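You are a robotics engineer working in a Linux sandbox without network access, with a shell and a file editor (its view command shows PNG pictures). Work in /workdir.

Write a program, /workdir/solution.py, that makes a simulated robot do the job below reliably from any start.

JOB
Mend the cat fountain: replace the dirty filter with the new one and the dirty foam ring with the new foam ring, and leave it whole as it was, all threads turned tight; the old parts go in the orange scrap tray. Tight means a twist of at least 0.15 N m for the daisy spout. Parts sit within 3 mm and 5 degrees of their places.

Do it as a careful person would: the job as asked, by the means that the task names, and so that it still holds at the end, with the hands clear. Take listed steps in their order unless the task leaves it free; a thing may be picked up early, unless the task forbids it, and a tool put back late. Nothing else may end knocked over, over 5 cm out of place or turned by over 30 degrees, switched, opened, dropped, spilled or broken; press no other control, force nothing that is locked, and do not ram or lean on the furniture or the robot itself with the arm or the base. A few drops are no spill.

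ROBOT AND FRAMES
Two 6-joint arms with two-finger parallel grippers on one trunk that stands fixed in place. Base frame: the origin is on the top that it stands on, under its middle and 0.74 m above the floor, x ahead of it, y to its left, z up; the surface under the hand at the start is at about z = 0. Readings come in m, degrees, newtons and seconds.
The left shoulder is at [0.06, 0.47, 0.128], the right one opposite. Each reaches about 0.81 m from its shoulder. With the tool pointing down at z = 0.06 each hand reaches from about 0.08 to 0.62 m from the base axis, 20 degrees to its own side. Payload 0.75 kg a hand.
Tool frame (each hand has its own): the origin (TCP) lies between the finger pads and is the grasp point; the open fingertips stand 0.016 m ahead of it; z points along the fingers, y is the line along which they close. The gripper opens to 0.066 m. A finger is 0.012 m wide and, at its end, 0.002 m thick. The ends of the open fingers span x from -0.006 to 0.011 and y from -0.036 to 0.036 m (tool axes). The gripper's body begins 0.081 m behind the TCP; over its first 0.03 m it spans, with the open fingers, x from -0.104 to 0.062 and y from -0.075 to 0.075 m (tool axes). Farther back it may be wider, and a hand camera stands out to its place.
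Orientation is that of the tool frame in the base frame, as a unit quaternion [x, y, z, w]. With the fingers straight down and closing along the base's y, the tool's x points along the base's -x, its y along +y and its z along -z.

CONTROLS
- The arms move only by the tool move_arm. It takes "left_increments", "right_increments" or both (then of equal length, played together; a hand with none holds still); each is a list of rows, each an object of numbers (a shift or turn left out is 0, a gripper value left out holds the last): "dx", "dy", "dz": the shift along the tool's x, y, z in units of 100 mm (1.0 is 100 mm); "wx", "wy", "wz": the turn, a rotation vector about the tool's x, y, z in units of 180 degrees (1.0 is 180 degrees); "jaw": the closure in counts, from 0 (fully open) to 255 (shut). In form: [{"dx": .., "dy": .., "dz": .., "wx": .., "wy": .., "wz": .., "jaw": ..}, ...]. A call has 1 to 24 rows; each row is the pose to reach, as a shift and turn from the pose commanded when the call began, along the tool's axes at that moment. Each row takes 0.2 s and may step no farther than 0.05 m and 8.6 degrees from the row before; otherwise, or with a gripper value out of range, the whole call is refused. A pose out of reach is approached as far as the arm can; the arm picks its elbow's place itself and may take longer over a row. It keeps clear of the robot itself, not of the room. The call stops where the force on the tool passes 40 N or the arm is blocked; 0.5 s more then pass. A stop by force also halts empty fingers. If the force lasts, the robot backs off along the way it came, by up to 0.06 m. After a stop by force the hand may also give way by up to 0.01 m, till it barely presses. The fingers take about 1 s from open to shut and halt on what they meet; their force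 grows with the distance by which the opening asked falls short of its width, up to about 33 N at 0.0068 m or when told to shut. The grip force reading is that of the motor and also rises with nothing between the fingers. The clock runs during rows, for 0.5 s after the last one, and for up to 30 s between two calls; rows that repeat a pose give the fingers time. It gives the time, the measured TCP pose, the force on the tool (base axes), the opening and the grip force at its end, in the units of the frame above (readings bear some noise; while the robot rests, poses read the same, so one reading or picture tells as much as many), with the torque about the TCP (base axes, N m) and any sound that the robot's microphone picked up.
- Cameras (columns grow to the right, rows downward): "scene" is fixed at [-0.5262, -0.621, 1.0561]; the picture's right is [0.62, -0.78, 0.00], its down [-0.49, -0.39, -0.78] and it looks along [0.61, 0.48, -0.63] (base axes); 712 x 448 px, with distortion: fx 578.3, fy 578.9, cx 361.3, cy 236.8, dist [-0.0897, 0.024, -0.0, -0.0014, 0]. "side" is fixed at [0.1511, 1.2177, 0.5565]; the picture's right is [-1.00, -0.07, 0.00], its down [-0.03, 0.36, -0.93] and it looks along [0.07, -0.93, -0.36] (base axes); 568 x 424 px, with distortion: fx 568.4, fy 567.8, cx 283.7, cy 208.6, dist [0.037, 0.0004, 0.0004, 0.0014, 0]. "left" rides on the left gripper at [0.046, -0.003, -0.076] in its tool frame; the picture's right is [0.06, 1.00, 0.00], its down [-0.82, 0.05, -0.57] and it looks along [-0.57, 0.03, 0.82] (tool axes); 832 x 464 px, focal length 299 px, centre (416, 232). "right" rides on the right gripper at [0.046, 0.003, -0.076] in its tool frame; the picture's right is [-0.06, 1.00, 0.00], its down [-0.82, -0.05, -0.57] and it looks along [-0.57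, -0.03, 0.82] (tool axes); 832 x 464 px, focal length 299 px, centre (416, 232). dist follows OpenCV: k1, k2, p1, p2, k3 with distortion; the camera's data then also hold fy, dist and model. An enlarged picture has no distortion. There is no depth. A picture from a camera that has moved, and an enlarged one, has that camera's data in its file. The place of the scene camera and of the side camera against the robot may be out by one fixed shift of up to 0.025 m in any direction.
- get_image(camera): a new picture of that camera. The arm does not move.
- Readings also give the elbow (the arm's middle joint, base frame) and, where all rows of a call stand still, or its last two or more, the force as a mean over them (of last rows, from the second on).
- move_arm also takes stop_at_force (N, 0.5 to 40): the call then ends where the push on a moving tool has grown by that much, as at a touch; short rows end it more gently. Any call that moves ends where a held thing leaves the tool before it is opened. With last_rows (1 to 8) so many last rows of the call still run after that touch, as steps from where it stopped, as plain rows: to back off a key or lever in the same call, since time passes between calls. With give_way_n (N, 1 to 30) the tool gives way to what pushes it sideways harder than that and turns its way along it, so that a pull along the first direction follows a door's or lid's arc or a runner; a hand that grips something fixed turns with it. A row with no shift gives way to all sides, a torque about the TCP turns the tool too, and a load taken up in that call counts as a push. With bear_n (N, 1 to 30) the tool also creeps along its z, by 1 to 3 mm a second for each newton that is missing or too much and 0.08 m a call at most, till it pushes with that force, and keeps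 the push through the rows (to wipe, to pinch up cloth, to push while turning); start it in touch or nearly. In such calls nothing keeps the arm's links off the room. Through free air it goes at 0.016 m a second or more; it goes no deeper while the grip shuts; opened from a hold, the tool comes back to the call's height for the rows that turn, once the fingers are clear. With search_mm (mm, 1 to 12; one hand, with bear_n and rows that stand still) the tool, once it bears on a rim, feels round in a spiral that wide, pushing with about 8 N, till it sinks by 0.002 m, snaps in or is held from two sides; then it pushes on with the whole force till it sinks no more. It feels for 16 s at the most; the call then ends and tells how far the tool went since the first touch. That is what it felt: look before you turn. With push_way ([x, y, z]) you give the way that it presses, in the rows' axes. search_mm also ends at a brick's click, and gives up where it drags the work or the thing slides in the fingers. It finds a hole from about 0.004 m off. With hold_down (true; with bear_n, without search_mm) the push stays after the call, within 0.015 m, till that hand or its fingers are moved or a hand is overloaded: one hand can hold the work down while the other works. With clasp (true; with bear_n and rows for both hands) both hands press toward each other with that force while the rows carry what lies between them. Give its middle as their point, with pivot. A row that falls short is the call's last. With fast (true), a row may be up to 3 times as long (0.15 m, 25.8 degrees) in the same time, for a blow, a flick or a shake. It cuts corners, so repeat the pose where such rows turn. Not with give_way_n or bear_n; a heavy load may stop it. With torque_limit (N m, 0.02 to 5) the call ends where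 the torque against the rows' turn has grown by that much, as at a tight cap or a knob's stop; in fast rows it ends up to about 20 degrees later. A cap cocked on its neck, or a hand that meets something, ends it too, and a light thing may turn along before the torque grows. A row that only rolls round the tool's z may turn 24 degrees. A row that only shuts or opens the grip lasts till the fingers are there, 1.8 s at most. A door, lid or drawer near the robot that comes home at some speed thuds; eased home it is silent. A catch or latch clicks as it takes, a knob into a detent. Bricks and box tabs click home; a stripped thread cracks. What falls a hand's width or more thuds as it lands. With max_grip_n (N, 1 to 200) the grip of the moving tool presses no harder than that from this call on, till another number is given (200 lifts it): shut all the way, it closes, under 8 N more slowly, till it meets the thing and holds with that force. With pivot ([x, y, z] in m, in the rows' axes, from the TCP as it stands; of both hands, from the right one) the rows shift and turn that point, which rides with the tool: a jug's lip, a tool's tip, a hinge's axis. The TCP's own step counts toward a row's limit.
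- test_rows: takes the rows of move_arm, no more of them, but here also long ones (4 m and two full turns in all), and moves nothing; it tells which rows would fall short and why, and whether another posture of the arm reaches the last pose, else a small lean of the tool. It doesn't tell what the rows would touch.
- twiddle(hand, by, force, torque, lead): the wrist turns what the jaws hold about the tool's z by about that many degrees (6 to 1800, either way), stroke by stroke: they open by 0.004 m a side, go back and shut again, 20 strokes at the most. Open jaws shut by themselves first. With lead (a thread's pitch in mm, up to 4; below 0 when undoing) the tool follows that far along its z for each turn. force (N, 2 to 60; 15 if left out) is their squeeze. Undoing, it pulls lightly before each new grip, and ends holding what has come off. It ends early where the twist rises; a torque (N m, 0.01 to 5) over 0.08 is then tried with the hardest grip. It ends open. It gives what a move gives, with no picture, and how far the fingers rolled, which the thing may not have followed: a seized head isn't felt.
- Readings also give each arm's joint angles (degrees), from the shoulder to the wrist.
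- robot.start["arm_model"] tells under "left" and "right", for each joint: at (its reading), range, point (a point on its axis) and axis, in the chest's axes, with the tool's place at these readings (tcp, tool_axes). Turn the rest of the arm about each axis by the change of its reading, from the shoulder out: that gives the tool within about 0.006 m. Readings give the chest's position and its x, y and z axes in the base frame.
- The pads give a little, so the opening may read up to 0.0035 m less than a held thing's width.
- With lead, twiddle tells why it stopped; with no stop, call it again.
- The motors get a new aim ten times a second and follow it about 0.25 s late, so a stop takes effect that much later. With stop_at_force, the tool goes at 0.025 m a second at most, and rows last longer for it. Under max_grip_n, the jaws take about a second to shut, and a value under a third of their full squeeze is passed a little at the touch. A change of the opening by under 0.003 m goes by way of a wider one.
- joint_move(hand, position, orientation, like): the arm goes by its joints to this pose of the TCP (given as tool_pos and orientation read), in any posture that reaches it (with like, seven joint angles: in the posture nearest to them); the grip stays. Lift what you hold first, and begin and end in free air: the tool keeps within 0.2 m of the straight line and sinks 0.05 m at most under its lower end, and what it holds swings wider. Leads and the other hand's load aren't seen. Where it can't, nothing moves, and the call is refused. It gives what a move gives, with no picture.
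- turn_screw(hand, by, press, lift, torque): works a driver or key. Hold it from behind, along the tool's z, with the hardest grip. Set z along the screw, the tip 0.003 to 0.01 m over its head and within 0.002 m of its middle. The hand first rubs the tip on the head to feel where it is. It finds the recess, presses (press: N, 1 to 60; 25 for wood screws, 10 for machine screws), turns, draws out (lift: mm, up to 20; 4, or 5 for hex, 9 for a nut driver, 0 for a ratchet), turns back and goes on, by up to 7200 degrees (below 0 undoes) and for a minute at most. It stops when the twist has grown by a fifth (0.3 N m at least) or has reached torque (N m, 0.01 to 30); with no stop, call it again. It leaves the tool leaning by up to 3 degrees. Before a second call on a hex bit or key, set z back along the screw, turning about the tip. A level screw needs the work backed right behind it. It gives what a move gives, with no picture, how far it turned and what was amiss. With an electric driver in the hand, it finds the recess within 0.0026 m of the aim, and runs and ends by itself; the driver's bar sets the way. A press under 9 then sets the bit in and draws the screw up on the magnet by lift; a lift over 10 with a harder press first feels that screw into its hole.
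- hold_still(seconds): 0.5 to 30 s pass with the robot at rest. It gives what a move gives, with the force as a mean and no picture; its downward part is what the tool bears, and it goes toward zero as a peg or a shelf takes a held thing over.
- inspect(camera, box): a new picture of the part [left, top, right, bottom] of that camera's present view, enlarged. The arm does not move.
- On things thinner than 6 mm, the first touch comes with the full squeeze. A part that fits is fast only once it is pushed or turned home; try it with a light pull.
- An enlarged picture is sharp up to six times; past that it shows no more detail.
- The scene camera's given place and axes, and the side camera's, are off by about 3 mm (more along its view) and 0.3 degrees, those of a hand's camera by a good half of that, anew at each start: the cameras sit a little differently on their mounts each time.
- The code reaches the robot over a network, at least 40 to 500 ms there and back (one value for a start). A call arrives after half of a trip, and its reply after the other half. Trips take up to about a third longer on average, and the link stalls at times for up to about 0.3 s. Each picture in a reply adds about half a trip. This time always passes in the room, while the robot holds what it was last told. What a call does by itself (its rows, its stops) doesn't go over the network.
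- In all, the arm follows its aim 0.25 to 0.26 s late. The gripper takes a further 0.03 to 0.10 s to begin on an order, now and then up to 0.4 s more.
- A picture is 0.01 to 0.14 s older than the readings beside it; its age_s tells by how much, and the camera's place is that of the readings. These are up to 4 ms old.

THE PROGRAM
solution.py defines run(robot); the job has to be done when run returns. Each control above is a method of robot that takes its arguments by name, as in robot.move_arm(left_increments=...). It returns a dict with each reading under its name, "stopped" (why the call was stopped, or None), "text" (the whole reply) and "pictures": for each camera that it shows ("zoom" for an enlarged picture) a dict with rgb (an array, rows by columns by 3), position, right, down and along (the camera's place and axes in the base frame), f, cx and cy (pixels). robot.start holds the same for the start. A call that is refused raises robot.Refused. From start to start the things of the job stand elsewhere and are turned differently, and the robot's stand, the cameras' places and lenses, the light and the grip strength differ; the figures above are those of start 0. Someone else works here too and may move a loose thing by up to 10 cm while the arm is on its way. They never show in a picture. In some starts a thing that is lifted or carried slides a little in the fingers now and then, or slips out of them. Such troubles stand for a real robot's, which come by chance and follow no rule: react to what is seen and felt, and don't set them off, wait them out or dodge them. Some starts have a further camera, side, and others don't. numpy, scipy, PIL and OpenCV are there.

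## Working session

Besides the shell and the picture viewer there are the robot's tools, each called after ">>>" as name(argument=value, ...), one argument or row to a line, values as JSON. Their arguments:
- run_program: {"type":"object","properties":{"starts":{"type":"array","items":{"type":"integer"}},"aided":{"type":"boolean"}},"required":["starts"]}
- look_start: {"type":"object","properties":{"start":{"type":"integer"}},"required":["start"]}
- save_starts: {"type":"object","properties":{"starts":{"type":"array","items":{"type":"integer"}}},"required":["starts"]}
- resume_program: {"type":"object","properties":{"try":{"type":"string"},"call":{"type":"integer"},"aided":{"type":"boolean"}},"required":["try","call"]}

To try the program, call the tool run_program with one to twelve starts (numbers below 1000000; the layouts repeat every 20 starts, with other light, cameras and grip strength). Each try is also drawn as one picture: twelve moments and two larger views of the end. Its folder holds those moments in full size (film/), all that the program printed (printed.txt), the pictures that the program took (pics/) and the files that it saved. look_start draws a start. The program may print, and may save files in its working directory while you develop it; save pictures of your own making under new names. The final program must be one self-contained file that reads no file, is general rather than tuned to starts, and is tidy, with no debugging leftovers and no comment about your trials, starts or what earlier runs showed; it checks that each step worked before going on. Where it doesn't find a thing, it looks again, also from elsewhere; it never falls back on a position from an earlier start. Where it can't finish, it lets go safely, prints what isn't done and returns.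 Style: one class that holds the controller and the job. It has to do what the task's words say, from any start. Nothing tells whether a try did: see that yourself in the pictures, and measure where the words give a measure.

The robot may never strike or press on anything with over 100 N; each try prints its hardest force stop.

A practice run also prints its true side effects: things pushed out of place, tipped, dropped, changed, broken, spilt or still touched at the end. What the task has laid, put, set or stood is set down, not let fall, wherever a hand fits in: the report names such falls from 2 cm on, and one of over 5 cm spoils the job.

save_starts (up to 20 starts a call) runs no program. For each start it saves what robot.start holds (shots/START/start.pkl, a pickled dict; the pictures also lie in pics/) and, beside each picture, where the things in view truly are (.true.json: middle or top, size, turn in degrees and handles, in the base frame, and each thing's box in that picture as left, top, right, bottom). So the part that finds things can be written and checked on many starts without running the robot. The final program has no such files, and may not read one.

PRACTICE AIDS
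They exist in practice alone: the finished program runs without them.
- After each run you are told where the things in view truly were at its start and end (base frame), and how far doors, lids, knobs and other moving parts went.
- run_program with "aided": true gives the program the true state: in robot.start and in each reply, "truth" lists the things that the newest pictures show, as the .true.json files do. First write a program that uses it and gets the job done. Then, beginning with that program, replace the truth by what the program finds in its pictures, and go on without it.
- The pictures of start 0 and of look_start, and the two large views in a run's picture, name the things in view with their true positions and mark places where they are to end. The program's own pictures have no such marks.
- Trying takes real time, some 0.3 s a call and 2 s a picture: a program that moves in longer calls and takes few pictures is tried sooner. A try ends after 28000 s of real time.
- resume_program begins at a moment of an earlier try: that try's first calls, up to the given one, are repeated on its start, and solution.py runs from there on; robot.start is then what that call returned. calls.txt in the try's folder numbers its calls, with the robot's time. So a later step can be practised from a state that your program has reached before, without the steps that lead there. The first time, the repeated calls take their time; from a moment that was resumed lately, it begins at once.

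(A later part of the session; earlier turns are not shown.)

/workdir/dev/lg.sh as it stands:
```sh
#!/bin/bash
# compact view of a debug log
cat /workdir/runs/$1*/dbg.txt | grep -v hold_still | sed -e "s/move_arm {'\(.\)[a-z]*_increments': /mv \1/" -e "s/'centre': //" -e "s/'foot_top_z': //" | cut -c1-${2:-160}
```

>>> run_program(
  starts=[428,448,468,449,469,453,473,457,477,440,441,452],
  aided=true,
)

```text
start 428: the program ran to its end; ended at 1189 s after 680 calls; force stops 0; side effects: fount foam is still touched; picture: runs/046_start428/film.png
truly, at the start (base frame, m): cat fountain middle [0.186, 0.092, 0.047], turned -65.0 degrees; new foam ring middle [0.097, 0.083, 0.017], turned -102.0 degrees; new filter middle [0.092, 0.184, 0.007], turned -88.0 degrees; drinking dish middle [0.186, 0.092, 0.084], turned -65.0 degrees; daisy spout middle [0.186, 0.092, 0.111], turned -65.0 degrees; orange scrap tray top [0.31, -0.116, 0.004], turned -178.0 degrees; watering can middle [0.59, -0.56, 0.106], turned -90.0 degrees; leaflet middle [0.573, -0.157, 0.133], turned -93.0 degrees; small scrubbing brush middle [0.579, 0.403, 0.042], turned -75.0 degrees; orange scrap tray middle [0.31, -0.116, 0.013], turned -178.0 degrees
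truly, at the end (base frame, m): cat fountain middle [0.225, 0.128, 0.047], turned -63.0 degrees; new foam ring middle [0.034, 0.061, 0.01], turned -92.0 degrees; new filter middle [0.092, 0.184, 0.007], turned -88.0 degrees; filter cage middle [0.365, 0.066, 0.022], turned -63.0 degrees; drinking dish middle [0.261, 0.323, 0.02], turned -63.0 degrees; daisy spout middle [0.423, 0.155, 0.03], turned -166.0 degrees; dirty filter middle [0.277, -0.115, 0.011], turned -2.0 degrees; dirty foam ring middle [0.345, -0.116, 0.013], turned -142.0 degrees; orange scrap tray top [0.31, -0.116, 0.004], turned -178.0 degrees; orange scrap tray middle [0.31, -0.116, 0.013], turned -178.0 degrees; watering can middle [0.59, -0.56, 0.106], turned -90.0 degrees
Trying again: the left hand met something (the end of its reach).
Trying again: the left hand met something (the end of its reach).
Trying again: the left hand met something (the end of its reach).
Trying again: the left hand met something (the end of its reach).
Trying again: the left hand met something (the end of its reach).
Trying again: the left hand met something (the end of its reach).
Trying again: the left hand met something (the end of its reach).
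failed put on the new foam ring Trouble('the left hand met something (the end of its reach)')

start 448: the program ran to its end; ended at 1855 s after 1037 calls; force stops 0; side effects: none; picture: runs/046_start448/film.png
truly, at the start (base frame, m): cat fountain middle [0.186, 0.092, 0.047], turned -65.0 degrees; new foam ring middle [0.097, 0.083, 0.017], turned -101.0 degrees; new filter middle [0.092, 0.184, 0.007], turned -88.0 degrees; drinking dish middle [0.186, 0.092, 0.084], turned -65.0 degrees; daisy spout middle [0.186, 0.092, 0.111], turned -65.0 degrees; orange scrap tray top [0.31, -0.116, 0.004], turned -178.0 degrees; watering can middle [0.59, -0.56, 0.106], turned -90.0 degrees; small scrubbing brush middle [0.579, 0.403, 0.042], turned -75.0 degrees; leaflet middle [0.573, -0.157, 0.133], turned -93.0 degrees; orange scrap tray middle [0.31, -0.116, 0.013], turned -178.0 degrees
truly, at the end (base frame, m): cat fountain middle [0.18, 0.096, 0.047], turned -64.0 degrees; new foam ring middle [0.181, 0.096, 0.039], turned 63.0 degrees; new filter middle [0.18, 0.096, 0.055], turned -129.0 degrees; drinking dish middle [0.181, 0.096, 0.084], turned -65.0 degrees; daisy spout middle [0.18, 0.096, 0.111], turned 163.0 degrees; dirty filter middle [0.28, -0.115, 0.011], turned -143.0 degrees; dirty foam ring middle [0.348, -0.113, 0.013], turned -144.0 degrees; orange scrap tray top [0.312, -0.115, 0.004], turned -178.0 degrees; watering can middle [0.59, -0.56, 0.106], turned -90.0 degrees; small scrubbing brush middle [0.579, 0.403, 0.042], turned -75.0 degrees; orange scrap tray middle [0.312, -0.115, 0.013], turned -178.0 degrees
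Trying again: the left hand met something (stopped in row 1 (left hand): the held thing left the tool; the commanded pose is now the measured one).

start 468: the program ran to its end; ended at 1652 s after 977 calls; force stops 0; side effects: none; picture: runs/046_start468/film.png
truly, at the start (base frame, m): cat fountain middle [0.186, 0.092, 0.047], turned -65.0 degrees; new foam ring middle [0.097, 0.083, 0.017], turned -101.0 degrees; new filter middle [0.092, 0.184, 0.007], turned -88.0 degrees; drinking dish middle [0.186, 0.092, 0.084], turned -65.0 degrees; daisy spout middle [0.186, 0.092, 0.111], turned -65.0 degrees; orange scrap tray top [0.31, -0.116, 0.004], turned -178.0 degrees; orange scrap tray middle [0.31, -0.116, 0.013], turned -178.0 degrees; leaflet middle [0.573, -0.157, 0.133], turned -93.0 degrees; small scrubbing brush middle [0.579, 0.403, 0.042], turned -75.0 degrees
truly, at the end (base frame, m): cat fountain middle [0.186, 0.086, 0.047], turned -68.0 degrees; new foam ring middle [0.186, 0.086, 0.039], turned 139.0 degrees; new filter middle [0.186, 0.087, 0.055], turned -114.0 degrees; drinking dish middle [0.186, 0.086, 0.084], turned -67.0 degrees; daisy spout middle [0.186, 0.086, 0.111], turned 163.0 degrees; dirty filter middle [0.282, -0.108, 0.011], turned -4.0 degrees; dirty foam ring middle [0.35, -0.108, 0.013], turned -143.0 degrees; orange scrap tray top [0.315, -0.111, 0.004], turned -178.0 degrees; watering can middle [0.59, -0.56, 0.106], turned -90.0 degrees; small scrubbing brush middle [0.579, 0.403, 0.042], turned -75.0 degrees; orange scrap tray middle [0.315, -0.111, 0.013], turned -178.0 degrees

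start 449: the program ran to its end; ended at 1516 s after 1203 calls; force stops 0; side effects: none; picture: runs/046_start449/film.png
truly, at the start (base frame, m): cat fountain middle [0.147, 0.183, 0.047], turned -67.0 degrees; drinking dish middle [0.147, 0.183, 0.084], turned -67.0 degrees; daisy spout middle [0.147, 0.183, 0.111], turned -67.0 degrees; orange scrap tray top [0.196, -0.126, 0.004], turned -156.0 degrees; watering can middle [0.49, -0.51, 0.106], turned -90.0 degrees; small scrubbing brush middle [0.479, 0.453, 0.042], turned -75.0 degrees; orange scrap tray middle [0.196, -0.126, 0.013], turned -156.0 degrees
truly, at the end (base frame, m): cat fountain middle [0.149, 0.187, 0.047], turned -67.0 degrees; drinking dish middle [0.15, 0.188, 0.084], turned -67.0 degrees; daisy spout middle [0.149, 0.187, 0.111], turned 152.0 degrees; dirty filter middle [0.229, -0.11, 0.011], turned -18.0 degrees; dirty foam ring middle [0.165, -0.134, 0.013], turned -98.0 degrees; orange scrap tray top [0.198, -0.123, 0.004], turned -156.0 degrees; watering can middle [0.49, -0.51, 0.106], turned -90.0 degrees; small scrubbing brush middle [0.479, 0.453, 0.042], turned -75.0 degrees; orange scrap tray middle [0.198, -0.123, 0.013], turned -156.0 degrees
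Trying again: something lies where the new filter was to go.
Trying again: the cage does not go on.

start 469: the program ran to its end; ended at 1949 s after 1337 calls; force stops 0; side effects: none; picture: runs/046_start469/film.png
truly, at the start (base frame, m): cat fountain middle [0.147, 0.183, 0.047], turned -67.0 degrees; drinking dish middle [0.147, 0.183, 0.084], turned -67.0 degrees; daisy spout middle [0.147, 0.183, 0.111], turned -67.0 degrees; orange scrap tray top [0.196, -0.126, 0.004], turned -156.0 degrees; watering can middle [0.49, -0.51, 0.106], turned -90.0 degrees; small scrubbing brush middle [0.479, 0.453, 0.042], turned -75.0 degrees; orange scrap tray middle [0.196, -0.126, 0.013], turned -156.0 degrees
truly, at the end (base frame, m): cat fountain middle [0.154, 0.172, 0.047], turned -74.0 degrees; drinking dish middle [0.154, 0.172, 0.084], turned -72.0 degrees; daisy spout middle [0.154, 0.172, 0.111], turned 18.0 degrees; dirty filter middle [0.227, -0.112, 0.011], turned -13.0 degrees; dirty foam ring middle [0.165, -0.139, 0.013], turned -95.0 degrees; orange scrap tray top [0.196, -0.126, 0.004], turned -156.0 degrees; watering can middle [0.49, -0.51, 0.106], turned -90.0 degrees; small scrubbing brush middle [0.479, 0.453, 0.042], turned -75.0 degrees; orange scrap tray middle [0.196, -0.126, 0.013], turned -156.0 degrees
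Trying again: the cage does not go on.
Trying again: the cage does not go on.

start 453: the program ran to its end; ended at 1095 s after 807 calls; force stops 0; side effects: none; picture: runs/046_start453/film.png
truly, at the start (base frame, m): cat fountain middle [0.084, 0.247, 0.047], turned -83.0 degrees; new foam ring middle [0.282, 0.007, 0.009], turned -7.0 degrees; new filter middle [0.134, 0.297, 0.015], turned -58.0 degrees; drinking dish middle [0.084, 0.247, 0.084], turned -83.0 degrees; daisy spout middle [0.084, 0.247, 0.111], turned -83.0 degrees; orange scrap tray top [0.228, -0.109, 0.004], turned -117.0 degrees; watering can middle [0.54, -0.51, 0.106], turned -90.0 degrees; small scrubbing brush middle [0.529, 0.453, 0.042], turned -75.0 degrees; leaflet middle [0.48, 0.031, 0.133], turned -99.0 degrees; orange scrap tray middle [0.228, -0.109, 0.013], turned -117.0 degrees
truly, at the end (base frame, m): cat fountain middle [0.085, 0.247, 0.047], turned -84.0 degrees; new foam ring middle [0.084, 0.247, 0.039], turned 54.0 degrees; new filter middle [0.084, 0.247, 0.055], turned 29.0 degrees; drinking dish middle [0.085, 0.246, 0.084], turned -83.0 degrees; daisy spout middle [0.085, 0.247, 0.111], turned 137.0 degrees; dirty filter middle [0.249, -0.083, 0.011], turned -62.0 degrees; dirty foam ring middle [0.219, -0.143, 0.013], turned 147.0 degrees; orange scrap tray top [0.232, -0.111, 0.004], turned -117.0 degrees; watering can middle [0.54, -0.51, 0.106], turned -90.0 degrees; small scrubbing brush middle [0.529, 0.453, 0.042], turned -75.0 degrees

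start 473: the program ran to its end; ended at 1192 s after 845 calls; force stops 0; side effects: none; picture: runs/046_start473/film.png
truly, at the start (base frame, m): cat fountain middle [0.084, 0.247, 0.047], turned -83.0 degrees; new foam ring middle [0.282, 0.007, 0.009], turned -7.0 degrees; new filter middle [0.134, 0.297, 0.015], turned -58.0 degrees; drinking dish middle [0.084, 0.247, 0.084], turned -83.0 degrees; daisy spout middle [0.084, 0.247, 0.111], turned -83.0 degrees; orange scrap tray top [0.228, -0.109, 0.004], turned -117.0 degrees; watering can middle [0.54, -0.51, 0.106], turned -90.0 degrees; small scrubbing brush middle [0.529, 0.453, 0.042], turned -75.0 degrees; leaflet middle [0.48, 0.031, 0.133], turned -99.0 degrees; orange scrap tray middle [0.228, -0.109, 0.013], turned -117.0 degrees
truly, at the end (base frame, m): cat fountain middle [0.086, 0.246, 0.047], turned -83.0 degrees; new foam ring middle [0.086, 0.246, 0.039], turned 54.0 degrees; new filter middle [0.086, 0.246, 0.055], turned 9.0 degrees; drinking dish middle [0.086, 0.246, 0.084], turned -83.0 degrees; daisy spout middle [0.086, 0.246, 0.111], turned 122.0 degrees; dirty filter middle [0.25, -0.083, 0.011], turned -100.0 degrees; dirty foam ring middle [0.216, -0.141, 0.013], turned 146.0 degrees; orange scrap tray top [0.231, -0.111, 0.004], turned -118.0 degrees; watering can middle [0.54, -0.51, 0.106], turned -90.0 degrees; small scrubbing brush middle [0.529, 0.453, 0.042], turned -75.0 degrees

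start 457: the program ran to its end; ended at 1390 s after 989 calls; force stops 0; side effects: none; picture: runs/046_start457/film.png
truly, at the start (base frame, m): cat fountain middle [0.29, 0.15, 0.047], turned -26.0 degrees; new filter middle [0.223, 0.208, 0.015], turned -87.0 degrees; drinking dish middle [0.29, 0.15, 0.084], turned -26.0 degrees; daisy spout middle [0.29, 0.15, 0.111], turned -26.0 degrees; orange scrap tray top [0.26, -0.26, 0.004], turned -90.0 degrees; orange scrap tray middle [0.26, -0.26, 0.013], turned -90.0 degrees; leaflet middle [0.612, 0.037, 0.133], turned -89.0 degrees; small scrubbing brush middle [0.629, 0.503, 0.042], turned -75.0 degrees
truly, at the end (base frame, m): cat fountain middle [0.287, 0.156, 0.047], turned -23.0 degrees; new filter middle [0.287, 0.156, 0.055], turned -60.0 degrees; drinking dish middle [0.287, 0.155, 0.084], turned -23.0 degrees; daisy spout middle [0.287, 0.156, 0.111], turned -171.0 degrees; dirty filter middle [0.266, -0.228, 0.011], turned -61.0 degrees; dirty foam ring middle [0.266, -0.292, 0.013], turned 71.0 degrees; orange scrap tray top [0.264, -0.262, 0.004], turned -90.0 degrees; orange scrap tray middle [0.264, -0.262, 0.013], turned -90.0 degrees; watering can middle [0.64, -0.46, 0.106], turned -90.0 degrees; small scrubbing brush middle [0.629, 0.503, 0.042], turned -75.0 degrees
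Trying again: the dirty foam ring is no longer under the hand.

start 477: the program ran to its end; ended at 1295 s after 1001 calls; force stops 0; side effects: none; picture: runs/046_start477/film.png
truly, at the start (base frame, m): cat fountain middle [0.29, 0.15, 0.047], turned -26.0 degrees; new filter middle [0.223, 0.208, 0.015], turned -87.0 degrees; drinking dish middle [0.29, 0.15, 0.084], turned -26.0 degrees; daisy spout middle [0.29, 0.15, 0.111], turned -26.0 degrees; orange scrap tray top [0.26, -0.26, 0.004], turned -90.0 degrees; watering can middle [0.64, -0.46, 0.106], turned -90.0 degrees; orange scrap tray middle [0.26, -0.26, 0.013], turned -90.0 degrees; small scrubbing brush middle [0.629, 0.503, 0.042], turned -75.0 degrees; leaflet middle [0.612, 0.037, 0.133], turned -89.0 degrees
truly, at the end (base frame, m): cat fountain middle [0.292, 0.15, 0.047], turned -23.0 degrees; new filter middle [0.293, 0.151, 0.055], turned -55.0 degrees; drinking dish middle [0.292, 0.15, 0.084], turned -22.0 degrees; daisy spout middle [0.292, 0.15, 0.111], turned -174.0 degrees; dirty filter middle [0.263, -0.223, 0.011], turned -21.0 degrees; dirty foam ring middle [0.262, -0.289, 0.013], turned 60.0 degrees; orange scrap tray top [0.26, -0.26, 0.004], turned -90.0 degrees; orange scrap tray middle [0.26, -0.26, 0.013], turned -90.0 degrees; watering can middle [0.64, -0.46, 0.106], turned -90.0 degrees; small scrubbing brush middle [0.629, 0.503, 0.042], turned -75.0 degrees
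Trying again: the dirty foam ring is no longer under the hand.

start 440: the program ran to its end; ended at 1291 s after 770 calls; force stops 0; side effects: none; picture: runs/046_start440/film.png
truly, at the start (base frame, m): cat fountain middle [0.22, 0.212, 0.047], turned -108.0 degrees; new filter middle [0.217, 0.347, 0.007], turned -94.0 degrees; drinking dish middle [0.22, 0.212, 0.084], turned -108.0 degrees; daisy spout middle [0.22, 0.212, 0.111], turned -108.0 degrees; orange scrap tray top [0.279, -0.038, 0.004], turned 95.0 degrees; watering can middle [0.64, -0.41, 0.106], turned -90.0 degrees
truly, at the end (base frame, m): cat fountain middle [0.218, 0.218, 0.047], turned -108.0 degrees; new filter middle [0.218, 0.218, 0.055], turned -65.0 degrees; drinking dish middle [0.219, 0.217, 0.084], turned -108.0 degrees; daisy spout middle [0.218, 0.218, 0.111], turned 95.0 degrees; dirty filter middle [0.276, -0.001, 0.011], turned 13.0 degrees; dirty foam ring middle [0.28, -0.068, 0.013], turned -138.0 degrees; orange scrap tray top [0.279, -0.038, 0.004], turned 95.0 degrees; watering can middle [0.64, -0.41, 0.106], turned -90.0 degrees; small scrubbing brush middle [0.629, 0.553, 0.042], turned -75.0 degrees

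start 441: the program ran to its end; ended at 1036 s after 790 calls; force stops 0; side effects: none; picture: runs/046_start441/film.png
truly, at the start (base frame, m): cat fountain middle [0.243, 0.106, 0.047], turned -42.0 degrees; new filter middle [0.208, 0.252, 0.007], turned -87.0 degrees; drinking dish middle [0.243, 0.106, 0.084], turned -42.0 degrees; daisy spout middle [0.243, 0.106, 0.111], turned -42.0 degrees; orange scrap tray top [0.31, -0.26, 0.004], turned -90.0 degrees; orange scrap tray middle [0.31, -0.26, 0.013], turned -90.0 degrees; leaflet middle [0.541, 0.133, 0.133], turned -80.0 degrees
truly, at the end (base frame, m): cat fountain middle [0.243, 0.107, 0.047], turned -40.0 degrees; new filter middle [0.243, 0.108, 0.055], turned -77.0 degrees; drinking dish middle [0.243, 0.107, 0.084], turned -40.0 degrees; daisy spout middle [0.243, 0.107, 0.111], turned 175.0 degrees; dirty filter middle [0.317, -0.226, 0.011], turned -77.0 degrees; dirty foam ring middle [0.316, -0.291, 0.013], turned -18.0 degrees; orange scrap tray top [0.315, -0.262, 0.004], turned -90.0 degrees; orange scrap tray middle [0.315, -0.262, 0.013], turned -90.0 degrees

start 452: the program ran to its end; ended at 1626 s after 977 calls; force stops 0; side effects: none; picture: runs/046_start452/film.png
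truly, at the start (base frame, m): cat fountain middle [0.309, 0.245, 0.047], turned -52.0 degrees; new filter middle [0.25, 0.352, 0.007], turned -96.0 degrees; drinking dish middle [0.309, 0.245, 0.084], turned -52.0 degrees; daisy spout middle [0.309, 0.245, 0.111], turned -52.0 degrees; orange scrap tray top [0.31, -0.21, 0.004], turned -90.0 degrees; watering can middle [0.69, -0.41, 0.106], turned -90.0 degrees; orange scrap tray middle [0.31, -0.21, 0.013], turned -90.0 degrees
truly, at the end (base frame, m): cat fountain middle [0.313, 0.244, 0.047], turned -54.0 degrees; new filter middle [0.314, 0.245, 0.055], turned -78.0 degrees; drinking dish middle [0.314, 0.244, 0.084], turned -50.0 degrees; daisy spout middle [0.313, 0.244, 0.111], turned 158.0 degrees; dirty filter middle [0.313, -0.175, 0.011], turned -52.0 degrees; dirty foam ring middle [0.315, -0.244, 0.013], turned -69.0 degrees; orange scrap tray top [0.31, -0.21, 0.004], turned -90.0 degrees; orange scrap tray middle [0.31, -0.21, 0.013], turned -90.0 degrees
```

```bash
cd /workdir && dev/lg.sh 046_start428 190 > /tmp/a.txt; n=$(grep -n '^@ STEP 8' /tmp/a.txt | cut -d: -f1); tail -n +$n /tmp/a.txt | head -90
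```

```text
@ STEP 8 put on the new foam ring #413 t=690 cpu=26 14:42
> pick left new foam ring t=690
> approach left new foam ring t=690
#414 t=693 mv r10} p [ 275.9 -467.2  285.3] tilt [2.  0.8] yaw 1 F [9.3, 1.5, 7.0] Mz -0.03 gap 64.2 0.0 
#415 t=695 mv l2, 'max_grip_n': 200} p [272.5 470.4 284.4] tilt [ 1.3 -0.8] yaw 0 F [0.3, -0.3, -0.7] Mz -0.02 gap 65.6 0.0 
  easiest left new foam ring [88. 84. 39.] yaw -263 z [ 0.18 -0.16 -0.97] crowd 1.43
#417 t=701 mv l24} p [276.  231.4 200.9] tilt [ 9.1 -1.1] yaw -149 F [-3.6, 5.6, 0.0] Mz 0.09 gap 65.6 0.0 
#418 t=706 mv l19} p [ 88.8  85.2 132.8] tilt [10.8 -9.3] yaw -263 F [1.1, 11.3, -2.2] Mz 0.1 gap 65.6 0.0 
#420 look left
#422 t=709 mv l2} p [ 58.8  81.7 133.2] tilt [10.6 -9.4] yaw -263 F [1.2, 11.3, -4.3] Mz -0.06 gap 65.6 0.0 
#424 look left
  ~ see True bowl [181.4  90.2   0. ] lean 0.0 err [-2.6 -2.8  0. ] true tilt 0 yaw -63.0
  fit new foam ring 2 1 ('sup 0.84 n 154 like 0.97', [90.6, 79.9, 31.4], '6.7')
  ~ see True new foam ring [90.6 79.9 31.4] lean 6.7 err [-1.4 -1.1  2.4] true tilt 6 yaw -97.0
#425 t=712 mv l1} p [ 88.5  84.8 136.5] tilt [ 10.9 -10. ] yaw -263 F [-0.9, -12.8, 1.7] Mz 0.07 gap 65.6 0.0 
> steady_bowl left t=712
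  easiest left bowl [181.  90. 100.] yaw -90 z [ 0.  0. -1.] crowd 0.00
#430 t=716 mv l2, 'max_grip_n': 200} p [ 89.4  85.4 136.3] tilt [10.7 -9.9] yaw -262 F [-1.8, -7.2, -1.6] Mz -0.01 gap 29.5 0.0 
#431 t=721 mv l24} p [168.9  90.4 135.4] tilt [ 2.3 -0.7] yaw -113 F [-3.8, 12.3, -4.0] Mz -0.09 gap 29.5 0.1 
#432 t=724 mv l12} p [181.3  90.5 133.6] tilt [0.4 0.2] yaw -90 F [1.5, -8.5, -0.3] Mz 0.0 gap 29.5 0.0 
#433 t=726 mv l2} p [182.4  91.5 127.3] tilt [ 0.5 -0.1] yaw -90 F [-0.8, -2.8, 5.7] Mz 0.03 gap 29.5 0.0 
#434 t=727 mv l2} p [183.1  89.9 119.9] tilt [ 0.5 -0.1] yaw -90 F [1.1, -2.7, 5.2] Mz -0.04 gap 29.5 0.1 
#435 t=728 mv l2} p [181.1  90.8 110.1] tilt [0.  0.1] yaw -90 F [0.1, 1.4, 2.4] Mz 0.03 gap 29.5 0.0 
#436 t=729 mv l2} p [181.7  90.  104.4] tilt [-0.   0.2] yaw -90 F [0.5, -2.2, 5.6] Mz 0.03 gap 29.5 0.0 
#437 t=730 mv l1} p [181.   89.6 100.4] tilt [-0.   0.2] yaw -90 F [0.8, -2.4, 5.1] Mz -0.01 gap 29.5 0.2 
  glide True [-0.3 -0.6  0.4]
#438 t=733 mv l2, 'max_grip_n': 8} p [180.7  89.9  97.6] tilt [-0.   0.2] yaw -90 F [1.7, -4.9, 8.1] Mz -0.04 gap 11.5 10.3 
#440 t=765 mv l2, 'max_grip_n': 200} p [180.3  91.3  96.7] tilt [-0.   0.3] yaw -90 F [-1.4, 9.1, -0.4] Mz -0.01 gap 30.4 0.1 
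#441 t=767 mv l2} p [180.   93.4 137.4] tilt [0.  0.1] yaw -90 F [-0.3, -0.4, -7.1] Mz 0.03 gap 30.4 0.0 
#442 t=768 mv l2, 'max_grip_n': 200} p [180.4  93.  140.4] tilt [0.  0.1] yaw -90 F [-1.2, 1.7, -6.4] Mz 0.02 gap 65.9 0.0 
  easiest left new foam ring [88. 84. 47.] yaw -263 z [ 0.13 -0.19 -0.97] crowd 1.09
#444 t=775 mv l24} p [100.6  85.3 137.5] tilt [ 7.5 -9.8] yaw -241 F [1.0, -12.0, 0.3] Mz 0.13 gap 65.9 0.0 
#445 t=776 mv l5} p [ 87.7  85.7 137. ] tilt [  7.8 -11.6] yaw -264 F [-0.7, -9.0, 1.2] Mz 0.02 gap 65.9 0.1 
#447 look left
#449 t=780 mv l1} p [ 59.2  83.9 133.6] tilt [  7.7 -10.9] yaw -263 F [0.7, 12.5, -3.3] Mz -0.01 gap 65.9 0.0 
#451 look left
  ~ see True bowl [180.9  90.5   0. ] lean 0.0 err [-3.1 -2.5  0. ] true tilt 0 yaw -63.0
  fit new foam ring 2 1 ('sup 0.70 n 165 like 0.95', [89.6, 80.5, 44.6], '11.0')
  fit new foam ring 2 26 ('sup 0.85 n 167 like 0.95', [89.1, 79.5, 47.5], '6.7')
  fit new foam ring 2 18 ('sup 0.85 n 167 like 0.95', [89.1, 79.5, 47.4], '6.7')
  ~ see True new foam ring [89.1 79.5 47.4] lean 6.7 err [-1.9 -0.5  2.4] true tilt 6 yaw -98.0
#452 t=784 mv l2} p [ 87.5  86.  136.6] tilt [  7.7 -11.4] yaw -263 F [-0.8, -13.4, 1.7] Mz 0.05 gap 65.9 0.2 
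> steady_bowl left t=784
  easiest left bowl [181.  91. 100.] yaw -90 z [ 0.  0. -1.] crowd 0.00
#457 t=787 mv l2, 'max_grip_n': 200} p [ 87.6  86.2 136.8] tilt [  7.7 -11.6] yaw -263 F [-0.3, -13.9, 1.5] Mz 0.07 gap 29.8 0.0 
#458 t=793 mv l24} p [168.2  90.3 135.9] tilt [ 1.3 -1.1] yaw -113 F [-4.0, 10.9, -3.5] Mz -0.06 gap 29.8 0.0 
#459 t=796 mv l12} p [179.1  91.  134.6] tilt [-0.   0.2] yaw -90 F [-0.1, -3.1, -1.1] Mz -0.04 gap 29.8 0.0 
#460 t=798 mv l8} p [180.3  91.7 134.9] tilt [-0. -0.] yaw -90 F [0.4, 0.0, -3.1] Mz -0.01 gap 29.8 0.0 
#461 t=801 mv l8} p [181.1  90.1 134. ] tilt [-0.   0.2] yaw -90 F [0.1, -1.6, -3.2] Mz -0.02 gap 29.8 0.0 
#462 t=802 mv l2} p [181.1  91.3 125.8] tilt [ 0.1 -0.2] yaw -90 F [-0.1, -2.0, 4.8] Mz -0.04 gap 29.8 0.1 
#463 t=804 mv l2} p [181.4  90.2 118.2] tilt [-0.  -0.2] yaw -90 F [0.8, 0.1, 4.5] Mz -0.01 gap 29.8 0.0 
#464 t=805 mv l2} p [181.8  89.6 112.3] tilt [-0.   0.2] yaw -90 F [1.3, -1.4, 5.3] Mz 0.01 gap 29.8 0.1 
#465 t=806 mv l2} p [181.   90.6 105. ] tilt [0.  0.1] yaw -90 F [0.9, -1.8, 4.7] Mz 0.03 gap 29.8 0.1 
#466 t=807 mv l1} p [181.8  90.7 100.3] tilt [ 0.1 -0.2] yaw -90 F [0.1, -2.4, 4.5] Mz -0.06 gap 29.8 0.1 
  glide True [0.8 0.2 0.3]
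#467 t=810 mv l2, 'max_grip_n': 8} p [181.   90.9  97.4] tilt [-0.2 -0. ] yaw -89 F [0.2, -6.8, 9.4] Mz 0.0 gap 11.7 12.8 
#469 t=842 mv l2, 'max_grip_n': 200} p [181.4  92.2  97. ] tilt [-0.2 -0. ] yaw -89 F [-1.4, 4.2, 1.5] Mz 0.01 gap 30.4 0.1 
#470 t=843 mv l2} p [181.4  92.5 138.2] tilt [ 0.1 -0.4] yaw -89 F [0.7, 1.0, -7.0] Mz -0.05 gap 30.4 0.2 
#471 t=845 mv l2, 'max_grip_n': 200} p [180.4  92.2 139.3] tilt [-0.1 -0.4] yaw -89 F [-0.7, -1.1, -7.1] Mz 0.01 gap 66.0 0.1 
  easiest left new foam ring [87. 84. 63.] yaw -263 z [ 0.13 -0.21 -0.97] crowd 1.08
#473 t=851 mv l24} p [ 98.7  82.9 141. ] tilt [  7.3 -10.6] yaw -240 F [0.6, -14.2, 1.3] Mz 0.11 gap 66.0 0.0 
#474 t=853 mv l5} p [ 86.5  83.4 139.2] tilt [  7.7 -12.6] yaw -263 F [0.7, -9.8, -0.2] Mz 0.04 gap 66.0 0.1 
#476 look left
#478 t=856 mv l1} p [ 58.2  80.5 131.8] tilt [  7.8 -11.3] yaw -263 F [2.1, 11.4, -3.3] Mz -0.07 gap 66.0 0.1 
#480 look left
  ~ see True bowl [181.3  90.6   0. ] lean 0.0 err [-3.7 -2.4  0. ] true tilt 0 yaw -63.0
  fit new foam ring 2 1 ('sup 0.92 n 181 like 0.95', [88.8, 80.0, 55.2], '6.3')
  ~ see True new foam ring [88.8 80.  55.2] lean 6.3 err [-2.2 -0.   2.2] true tilt 5 yaw -97.0
#481 t=859 mv l1} p [ 86.8  81.3 140.1] tilt [  7.8 -12.3] yaw -263 F [-0.1, -13.2, 2.0] Mz 0.0 gap 66.0 0.1 
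> steady_bowl left t=859
  easiest left bowl [181.  91. 100.] yaw -90 z [ 0.  0. -1.] crowd 0.00
#486 t=863 mv l2, 'max_grip_n': 200} p [ 87.6  82.4 139.7] tilt [  7.7 -12.6] yaw -263 F [0.1, -12.5, 0.9] Mz 0.06 gap 30.1 0.0 
#487 t=869 mv l24} p [170.2  89.2 133.9] tilt [ 1.5 -0.9] yaw -113 F [-4.4, 11.9, -4.1] Mz -0.05 gap 30.1 0.0 
#488 t=872 mv l12} p [181.1  91.  133.6] tilt [-0.1  0.4] yaw -90 F [2.8, -7.2, 0.2] Mz -0.01 gap 30.1 0.1 
#489 t=873 mv l2} p [181.4  89.8 127.3] tilt [ 0.1 -0.1] yaw -90 F [0.3, -2.5, 4.7] Mz 0.04 gap 30.1 0.1 
#490 t=874 mv l2} p [181.2  90.4 118.8] tilt [-0.1  0.2] yaw -90 F [1.3, -2.2, 5.6] Mz -0.02 gap 30.1 0.1 
#491 t=876 mv l2} p [181.5  90.4 110.7] tilt [0.  0.2] yaw -90 F [0.2, -2.3, 4.9] Mz 0.03 gap 30.1 0.1 
#492 t=877 mv l2} p [181.8  90.5 104. ] tilt [ 0.2 -0.1] yaw -90 F [0.0, -3.2, 5.4] Mz -0.03 gap 30.1 0.0 
#493 t=878 mv l1} p [182.5  90.9 100.1] tilt [-0.1 -0.1] yaw -90 F [-0.6, -2.2, 5.5] Mz 0.01 gap 30.1 0.2 
  glide True [1.1 0.3 0.1]
#494 t=881 mv l2, 'max_grip_n': 8} p [181.2  91.6  97.8] tilt [-0.5  0.3] yaw -90 F [-2.7, 0.4, 4.4] Mz 0.03 gap 11.6 8.0 
#496 t=913 mv l2, 'max_grip_n': 200} p [181.9  91.7  97.5] tilt [-0.5  0.3] yaw -90 F [-0.4, 2.3, 0.5] Mz 0.01 gap 30.6 0.0 
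#497 t=914 mv l2} p [181.8  92.4 139.5] tilt [-0.3 -0.3] yaw -90 F [1.4, 0.5, -7.6] Mz 0.03 gap 30.6 0.1 
#498 t=916 mv l2, 'max_grip_n': 200} p [182.   92.5 141.6] tilt [-0.1 -0.4] yaw -90 F [1.9, -0.9, -4.9] Mz 0.0 gap 65.9 0.1 
  easiest left new foam ring [87. 79. 72.] yaw -83 z [ 0.13 -0.15 -0.98] crowd 1.70
#502 t=920 mv l7} p [ 58.   77.6 131.4] tilt [ 7.2 -8.4] yaw -84 F [0.4, 4.0, 1.9] Mz 0.06 gap 65.9 0.0 
#504 look left
#506 t=923 mv l2} p [116.4  84.1 138.2] tilt [ 7.4 -9. ] yaw -84 F [1.3, -13.4, 1.5] Mz 0.01 gap 65.9 0.1 
#508 look left
  ~ see True bowl [181.5  91.1   0. ] lean 0.0 err [-3.5 -1.9  0. ] true tilt 0 yaw -63.0
```

View /workdir/runs/046_start428/film.png

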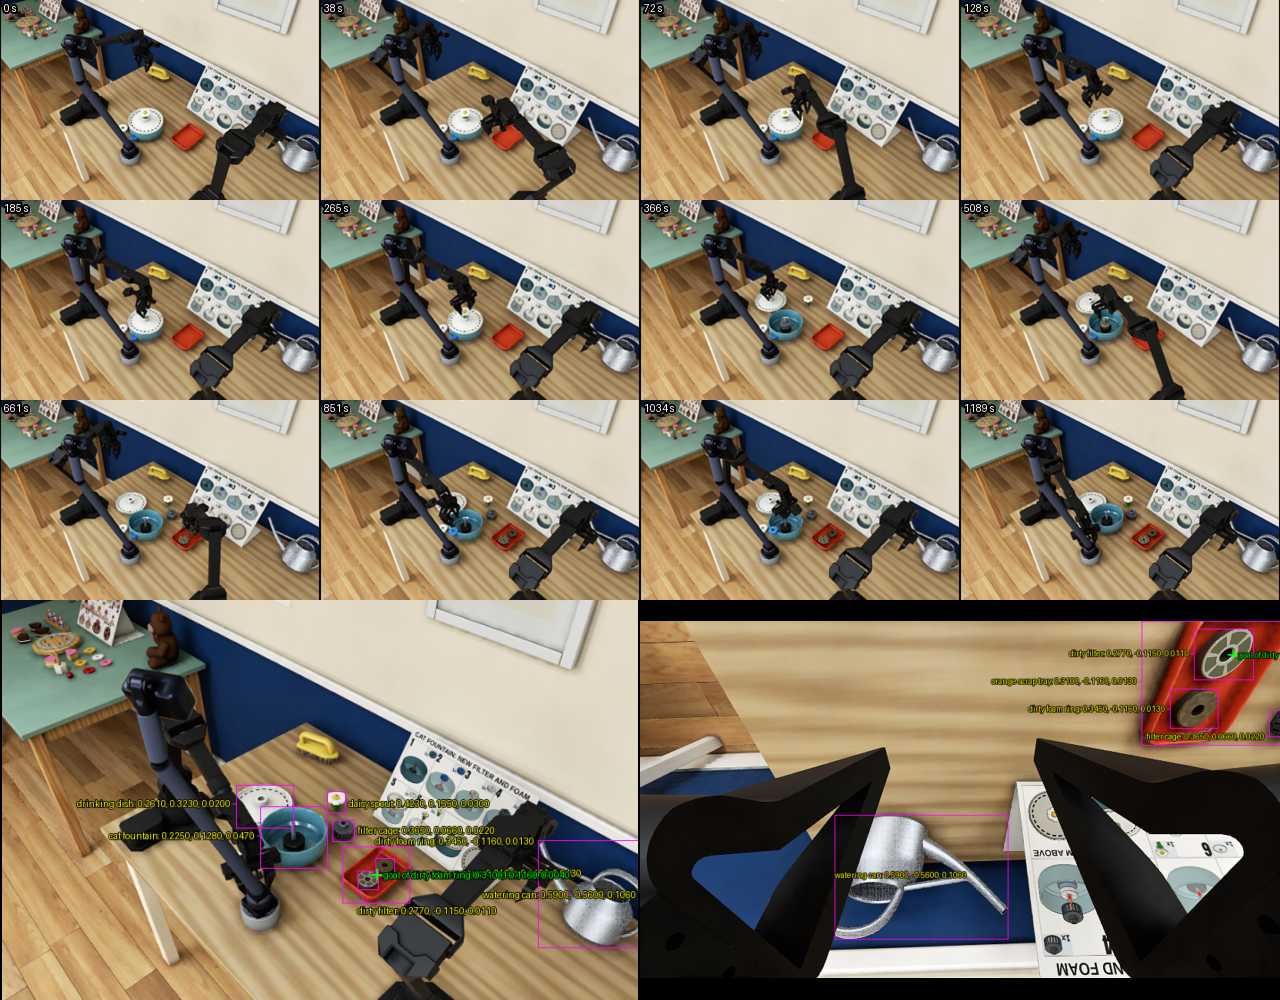

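```bash
cd /workdir && cat dev/k_map.py
```

```text
    # ---------------------------------------------------------------- the table and what stands on it

    def look_round(self, hand, radius=0.22, sides=(-20, 15, 48, 78), pitch=0.0):
        """Pictures from above everything, from the hand's own side to the middle of the table."""
        shoulder = self.arms[hand].shoulder
        for side in sides:
            yaw = -np.sign(shoulder[1]) * side * DEG
            place = np.r_[shoulder + (radius + 0.001 * abs(side)) * self.heading(yaw), 0.3]
            self.swing(hand, place, self.downward(yaw, (pitch - 0.25 * abs(side)) * DEG))
            yield self.snapshot(hand)

    def look_all_over(self):
        """Views of the whole table, as far as the hands reach."""
        for radius, pitch in ((0.2, 30), (0.24, 0)):
            for hand in self.by_nearness(self.poses[BOWL][0]):
                self.use(hand)
                self.rise(hand)
                yield from self.look_round(hand, radius, (90, 55, 20, -20), pitch)

    def find_fountain(self, views):
        """The fountain's rough place. The pictures taken are added to views."""
        for radius, sides in ((0.22, (78, 48, 15, -20)), (0.3, (-5, 30, 62, 90)), (0.16, (100, 70, 40, 10))):
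            fresh = []
            for hand in HANDS:
                self.use(hand)
                fresh += self.look_round(hand, radius, sides)
            views.extend(fresh)
            sightings = list(filter(None, (self.find_dashes(view, UP * self.parts[DISH].seat) for view in fresh)))
            if sightings:
                return max(sightings, key=lambda seen: len(seen.pixels)).middle
        raise Trouble("the fountain is nowhere to be seen")

    def survey(self):
        """Find the fountain, calibrate both arms on it, then map the table."""
        for hand in HANDS[::-1]:
            self.park(hand)
        for _ in range(3):
            views, dishes = [], {}
            centre = self.find_fountain(views)
            for hand in self.by_nearness(centre)[::-1]:
                self.use(hand)
                dishes[hand] = self.calibrate(hand, centre, views)
            if all(dish is not None for dish in dishes.values()):
                break
        else:
            raise Trouble("the arms cannot be calibrated")
        self.put_bowl(self.reconcile(dishes))
        self.main = self.by_nearness(self.poses[BOWL][0])[0]
        views = [self.place_view(view) for view in views]
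        self.see_tray(views)
        self.map_room(views)
        for name in (NEW_FILTER, NEW_FOAM):
            self.spot_in_any(views, name)

    @staticmethod
    def map_points():
        return MAP_CORNER + np.moveaxis(np.indices(MAP_SHAPE), 0, -1) * MAP_CELL

    def bare_table(self, view, wood):
        """Mask of the pixels that show bare wood."""
        tint, size = self.chroma(view.image), np.linalg.norm(wood)
        along, across = tint @ wood / size ** 2, np.abs(tint @ (wood[::-1] * [1, -1])) / size
        bare = (along > 0.4) & (along < 2.4) & (across < 0.05 + 0.15 * along * size) & (view.image[..., 0] > 45)
        return cv2.morphologyEx(bare.astype(np.float32), cv2.MORPH_OPEN, np.ones((3, 3))) * view.clear

    def map_room(self, views):
        """Space is free where bare wood was seen through it, and above such space. Keeps the distance to the rest."""
        points, votes = self.map_points(), np.zeros(MAP_SHAPE)
        for hand in HANDS:
            own = [view for view in views if view.hand == hand]
            wood = np.median(np.vstack([self.chroma(view.rgb[:150:8, ::8] * self.arms[hand].balance).reshape(-1, 2)
                                        for view in own if view.place[2] > 0.33]), 0)
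            for view in map(self.prepare, own):
                rays = points - view.place
                steep = -rays[..., 2] > 0.35 * np.linalg.norm(rays, axis=-1)
                votes += self.sample(self.bare_table(view, wood), self.project(view, points)) * steep
        free = np.maximum.accumulate(votes > 0.9 + 0.9 * (points[..., 2] > 0), axis=2)
        free |= np.linalg.norm((points - self.poses[BOWL][0])[..., :2], axis=-1) < 0.115
        if self.tray is not None:
            free |= (np.abs((points - self.tray[0]) @ self.tray[1])[..., :2] < TRAY_HALF + 0.025).all(-1)
        free[..., -2:] |= (np.linalg.norm(points[..., :2], axis=-1) > 0.06)[..., -2:]
        self.room = distance_transform_edt(free, sampling=MAP_CELL)

    def room_at(self, points):
        """How far points are from the things that are known only from the map."""
        cells = np.moveaxis((np.asarray(points) - MAP_CORNER) / MAP_CELL, -1, 0)
        return map_coordinates(self.room, cells.reshape(3, -1), order=1, mode="nearest").reshape(cells.shape[1:]) - 0.005

    def see_tray(self, views):
        """Find the orange tray in the views; keeps its place and turn. Gives whether it was found."""
        cell, orange = 0.004, None
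        middle, reach = (np.array([0.25, 0.0]), 0.6) if self.tray is None else (self.tray[0], 0.3)
        for view in map(self.prepare, views):
            colours, points = self.flatten(view, view.image, middle, reach, TRAY_RIM * 0.7, cell)
            weight = self.sample(view.clear, self.project(view, points))
            weight *= ((view.place[2] / np.linalg.norm(points - view.place, axis=2)) ** 4) * (self.in_front(view, points))
            red = self.chroma(colours)[..., 0] > 0.5
            orange = np.dstack([weight * red, weight]) + (0 if orange is None else orange)
        if orange is None:
            return False
        proof = ((2 * orange[..., 0] - orange[..., 1]) / (orange[..., 1] + 0.01)).astype(np.float32)
        steps = np.stack(np.meshgrid(*[np.arange(-32, 33) * cell] * 2, indexing="ij"), -1)
        best = (0.22, None)
        for yaw in np.arange(0, 180, 4) * DEG:
            outside = (np.abs(steps @ self.turn(UP * yaw)[:2, :2]) - TRAY_HALF).max(2)
            shape = np.where(outside < 0.02, np.clip(-outside / cell, -1, 1), 0) * (outside > -0.025)
            shape = (shape / np.abs(shape).sum()).astype(np.float32)
            votes = 2 * cv2.filter2D(proof, -1, shape) - cv2.filter2D(np.abs(proof), -1, np.abs(shape))
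            votes *= cv2.filter2D(np.maximum(proof, 0), -1, np.maximum(shape, 0)) > 0.14
            if self.tray is not None and abs(self.heading(yaw) @ self.tray[1][:2, 0]) > np.cos(5 * DEG):
                votes *= 1 + 0.1 * np.exp(-0.5 * (np.linalg.norm((points - middle)[..., :2], axis=2) / 0.008) ** 2)
            if votes.max() > best[0]:
                place = points[np.unravel_index(votes.argmax(), votes.shape)]
                best = (votes.max(), (np.r_[place[:2], TRAY_FLOOR], self.turn(UP * yaw)))
        self.tray = best[1] or self.tray
        return best[1] is not None

    def in_front(self, view, points):
        """Which of these points of the table are not hidden by the fountain or by what the hand holds."""
        arm, seen = self.arms[view.hand], np.ones(points.shape[:-1], bool)
        for name, (place, _) in self.solids():
            part, place = self.parts[name], view.tcp + view.tool @ arm.in_hand[0] if name == arm.holds else place
            for z in (place[2], place[2] + part.height * 0.7):
                rays = points - view.place
                crossing = view.place + rays * np.clip((z - view.place[2]) / rays[..., 2:], 0, 1)
                seen &= np.linalg.norm((crossing - place)[..., :2], axis=-1) > part.radius + 0.003
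        return seen

    def spot_in_any(self, views, name):
        """Note where a loose part lies, if the views agree on a place. Gives whether they do."""
        fits = [self.spot_part([view], name, view.place, 0.35, flat=True) for view in map(self.prepare, views[::2])]
        fits = [fit for fit in fits if fit]
        places = np.array([fit.pose[0] for fit in fits]).reshape(-1, 3)
        near = np.linalg.norm(places[:, None] - places, axis=2) < 0.012
        weights = np.array([fit.support ** 3 * fit.count for fit in fits])
        if fits and near[(near @ weights).argmax()].sum() >= 2:
            self.poses[name] = fits[(near[(near @ weights).argmax()] * weights).argmax()].pose
        return name in self.poses

    # ---------------------------------------------------------------- planning

    @staticmethod
    def hand_points(opening):
        """Points all over the fingers and the body of the hand, in tool axes."""
        points = []
        for z in np.arange(TIP, -0.076, -0.004):
            low, high, thick = (np.interp(-z, -FINGER[:, 0], FINGER[:, k]) for k in (1, 2, 3))
            points += [(x, side * (opening / 2 + y), z) for side in (-1, 1) for x in np.linspace(low, high, 4)
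                       for y in (0, thick / 2, thick)]
        for low, high in HAND_BOXES:
            points += list(np.stack(np.meshgrid(*np.linspace(low, high, 6).T), -1).reshape(-1, 3))
        return np.array(points)

    def tray_distance(self, points):
        """How far points are from the tray's walls."""
        local = (points - self.tray[0]) @ self.tray[1]
        across = np.abs((np.abs(local[..., :2]) - TRAY_HALF + 0.004).max(-1)) - 0.004
        return np.hypot(np.maximum(across, 0), np.maximum(points[..., 2] - TRAY_RIM, 0)) + np.minimum(across, 0)

    def crowding(self, name, points, place, tool):
        """The cost of bringing the hand down to this pose round a part: it grows as other things come near."""
        behind, points = points[:, 2] < -0.02, place + points @ tool.T
        over_table = points[behind, 2].min()
        points = np.vstack([points, points[::3] + UP * 0.015, points[::3] + UP * 0.03])
        gaps = [self.distance(other, pose, points).min() for other, pose in self.solids(name, *self.stack * (name in self.stack))]
        gaps.append(over_table)
        if self.tray is not None:
            gaps.append(self.tray_distance(points).min())
        unknown = self.room_at(points[points[:, 2] > 0.06]).min()
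        return (np.maximum(0, 1 - np.array(gaps) / 0.012) ** 2).sum() * 8 + max(0, 1 - unknown / 0.04) ** 2 * 3

    def reaches(self, hand, place, tool):
        """Whether the hand gets to this pose from above and, with a little to spare, keeps clear of the robot itself."""
        arm = self.arms[hand]
        to_body = min(-place[:2], arm.shoulder - place[:2], key=np.linalg.norm)
        near = np.linalg.norm(to_body) < 0.23
        closer = place + near * np.r_[0.008 * self.heading(self.angle_of(to_body)), -0.005]
        stops = [self.joints_for(hand, at, tool) for foot in (closer, place) for at in (self.overhead(hand, foot), foot)]
        if any(q is None for q in stops):
            return False
        path = [*np.linspace(arm.command, stops[0], 9)[1:], stops[1]]
        return not near or "fall short" not in self.call("test_rows", **self.rows(hand, path))["text"]

    def easiest(self, hand, name, opening, choices):
        """Of the (place, tool, cost) choices, the index of the reachable one that leaves the hand most room."""
        points, best = self.hand_points(opening), (np.inf, None)
        wrist = -WRIST_END * self.arms[hand].clockwise * (name == SPOUT and name not in self.stack)
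        costs = [cost + self.crowding(name, points, place, tool) for place, tool, cost in choices]
        for i in np.argsort(costs):
            place, tool, _ = choices[i]
            if costs[i] >= best[0]:
                break
            q = self.joints_for(hand, place, tool, spare=6 * DEG)
            cost = np.inf if q is None else costs[i] + 0.3 * ((q[5] - wrist) / np.pi) ** 2
            if cost < best[0] and self.reaches(hand, place, tool):
                best = (cost, i)
        if best[1] is None:
            raise Trouble(f"the {hand} hand cannot reach for the {name}")
        return best[1]

    def overhead(self, hand, place):
        """The point over this place at which the hand, and what it holds, pass above the fountain."""
        arm = self.arms[hand]
        top = max((pose[0][2] + self.parts[name].height for name, pose in self.solids(arm.holds)), default=0.2)
        hang = TIP if arm.holds is None else max(arm.in_hand[0][2], 0.055 * np.sin(self.slant(hand)))
        return np.r_[place[:2], max(top + 0.016 + hang, 0.135, place[2])]

    def lean_for(self, hand, place):
        """The least outward lean of the tool with which the hand reaches this place; None if none does."""
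        for lean in (0, -10, -20):
            tool = self.downward(self.bearing(hand, place), lean * DEG)
            if self.joints_for(hand, np.r_[place[:2], 0.14], tool, spare=12 * DEG) is not None:
                return lean * DEG
        return None

    def choose_spot(self, name, hands):
        """A clear spot on the table for a part, that these hands reach. It is kept free of other parts from now on."""
        radius, purpose = self.parts[name].radius, name if len(hands) == 1 else "handing over"
        points = self.map_points()[..., 0, :].reshape(-1, 3)
        points = points[(np.abs(points[:, 0] - 0.25) < 0.175) & (np.abs(points[:, 1]) < 0.52 - radius / 2)]
        taken = [(pose[0], self.parts[other].radius + 0.01 * (other == BOWL)) for other, pose in self.solids(name)]
        taken += [spot for other, spot in self.spots.items() if other != purpose]
        gaps = np.min([self.room_at(points)] + [np.linalg.norm((points - place)[:, :2], axis=1) - size for place, size in taken], 0)
        if self.tray is not None:
            gaps = np.minimum(gaps, (np.abs((points - self.tray[0]) @ self.tray[1])[:, :2] - TRAY_HALF).max(1))
        reaches = np.array([np.linalg.norm(points[:, :2] - self.arms[hand].shoulder, axis=1) for hand in hands])
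        merit = np.minimum(gaps - radius, 0.04) + 2 * np.minimum(gaps - radius - 0.012, 0)
        merit += 0.5 * np.minimum(self.room_at(points + UP * 0.12) - 0.12, 0)
        merit -= 0.03 * np.abs(np.linalg.norm(points - self.poses[BOWL][0], axis=1) - 0.26 * (name == SPOUT))
        merit -= (0.25 * np.maximum(reaches - 0.52, 0) + 0.5 * np.maximum(0.24 - reaches, 0)).sum(0)
        leaning = len(hands) > 1
        for i in np.argsort(-merit):
            if gaps[i] > radius and reaches[:, i].max() < (0.66 if leaning else 0.53):
                if all(self.lean_for(hand, points[i]) is not None for hand in hands):
                    self.spots[purpose] = (points[i], radius)
                    return points[i]
        raise Trouble(f"the table has no room for the {name}")

    def route(self, hand, place, tool):
        """Motor angles for a level move, straight or in an arc, whichever keeps farther from things."""
        arm, points, routes = self.arms[hand], self.hand_points(self.gap(hand))[::7], []
        if arm.holds:
            points = np.vstack([points, arm.in_hand[0] + self.parts[arm.holds].points[::7] @ arm.in_hand[1].T])
        for path in (self.line(hand, place, tool, 0.03), self.sweep(hand, place, tool, 0.03)):
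            poses = [self.chain(hand, q + arm.offsets)[:2] for q in path]
            room = np.array([min(self.room_at(at + points @ axes.T).min(), np.linalg.norm(at[:2] - arm.shoulder) - 0.15)
                             for at, axes in poses])
            routes.append((np.mean(np.maximum(0, 0.06 - room) ** 2), len(routes), path))
        return min(routes)[2]

    def rise(self, hand):
        """Go straight up to where the hand passes above the fountain."""
        place, tool = self.pose(hand)
        clear = self.overhead(hand, place)
        while clear[2] > place[2] + 0.004 and self.joints_for(hand, clear, tool, self.joints(hand), spare=0) is None:
            clear[2] -= 0.004
        if clear[2] > place[2] + 0.004:
            self.move(hand, clear, tool, step=0.02)

    def travel(self, hand, place, tool, within=None):
        """Go over everything to the point above a place; within asks for that precision there."""
        self.use(hand)
        self.rise(hand)
        place = self.overhead(hand, place)
        path = self.route(hand, place, tool)
        if within:
            self.settle(hand, place, tool, within, path)
        else:
            self.drive(hand, path)

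    def park(self, hand):
        """Draw the hand up and back to its own side."""
        arm = self.arms[hand]
        if BOWL in self.poses:
            self.rise(hand)
        place, bearing = self.pose(hand)[0], self.bearing(hand, self.pose(hand)[0])
        if np.linalg.norm(place[:2] - arm.shoulder) > 0.36 and self.room is None:
            nearer = np.r_[arm.shoulder + 0.3 * self.heading(bearing), max(place[2], 0.25)]
            self.move(hand, nearer, self.downward(bearing), step=0.04)
        self.swing(hand, np.r_[arm.shoulder + [0.22, 0], 0.28], self.downward(0))
        arm.parked = True

    def use(self, hand):
        """Get the other hand out of this one's way."""
        for other, arm in self.arms.items():
            if other != hand and not arm.parked:
                self.park(other)
        self.arms[hand].parked = False

    def put_bowl(self, centre):
        """Note the bowl's place, and with it that of all that sits on its riser."""
        self.poses[BOWL] = (np.r_[centre[:2], 0], np.eye(3))
        for name in self.stack:
            axes = self.aligned(self.poses[name][1], UP) if name in self.poses else np.eye(3)
            self.poses[name] = (np.r_[centre[:2], self.parts[name].seat], axes)
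```

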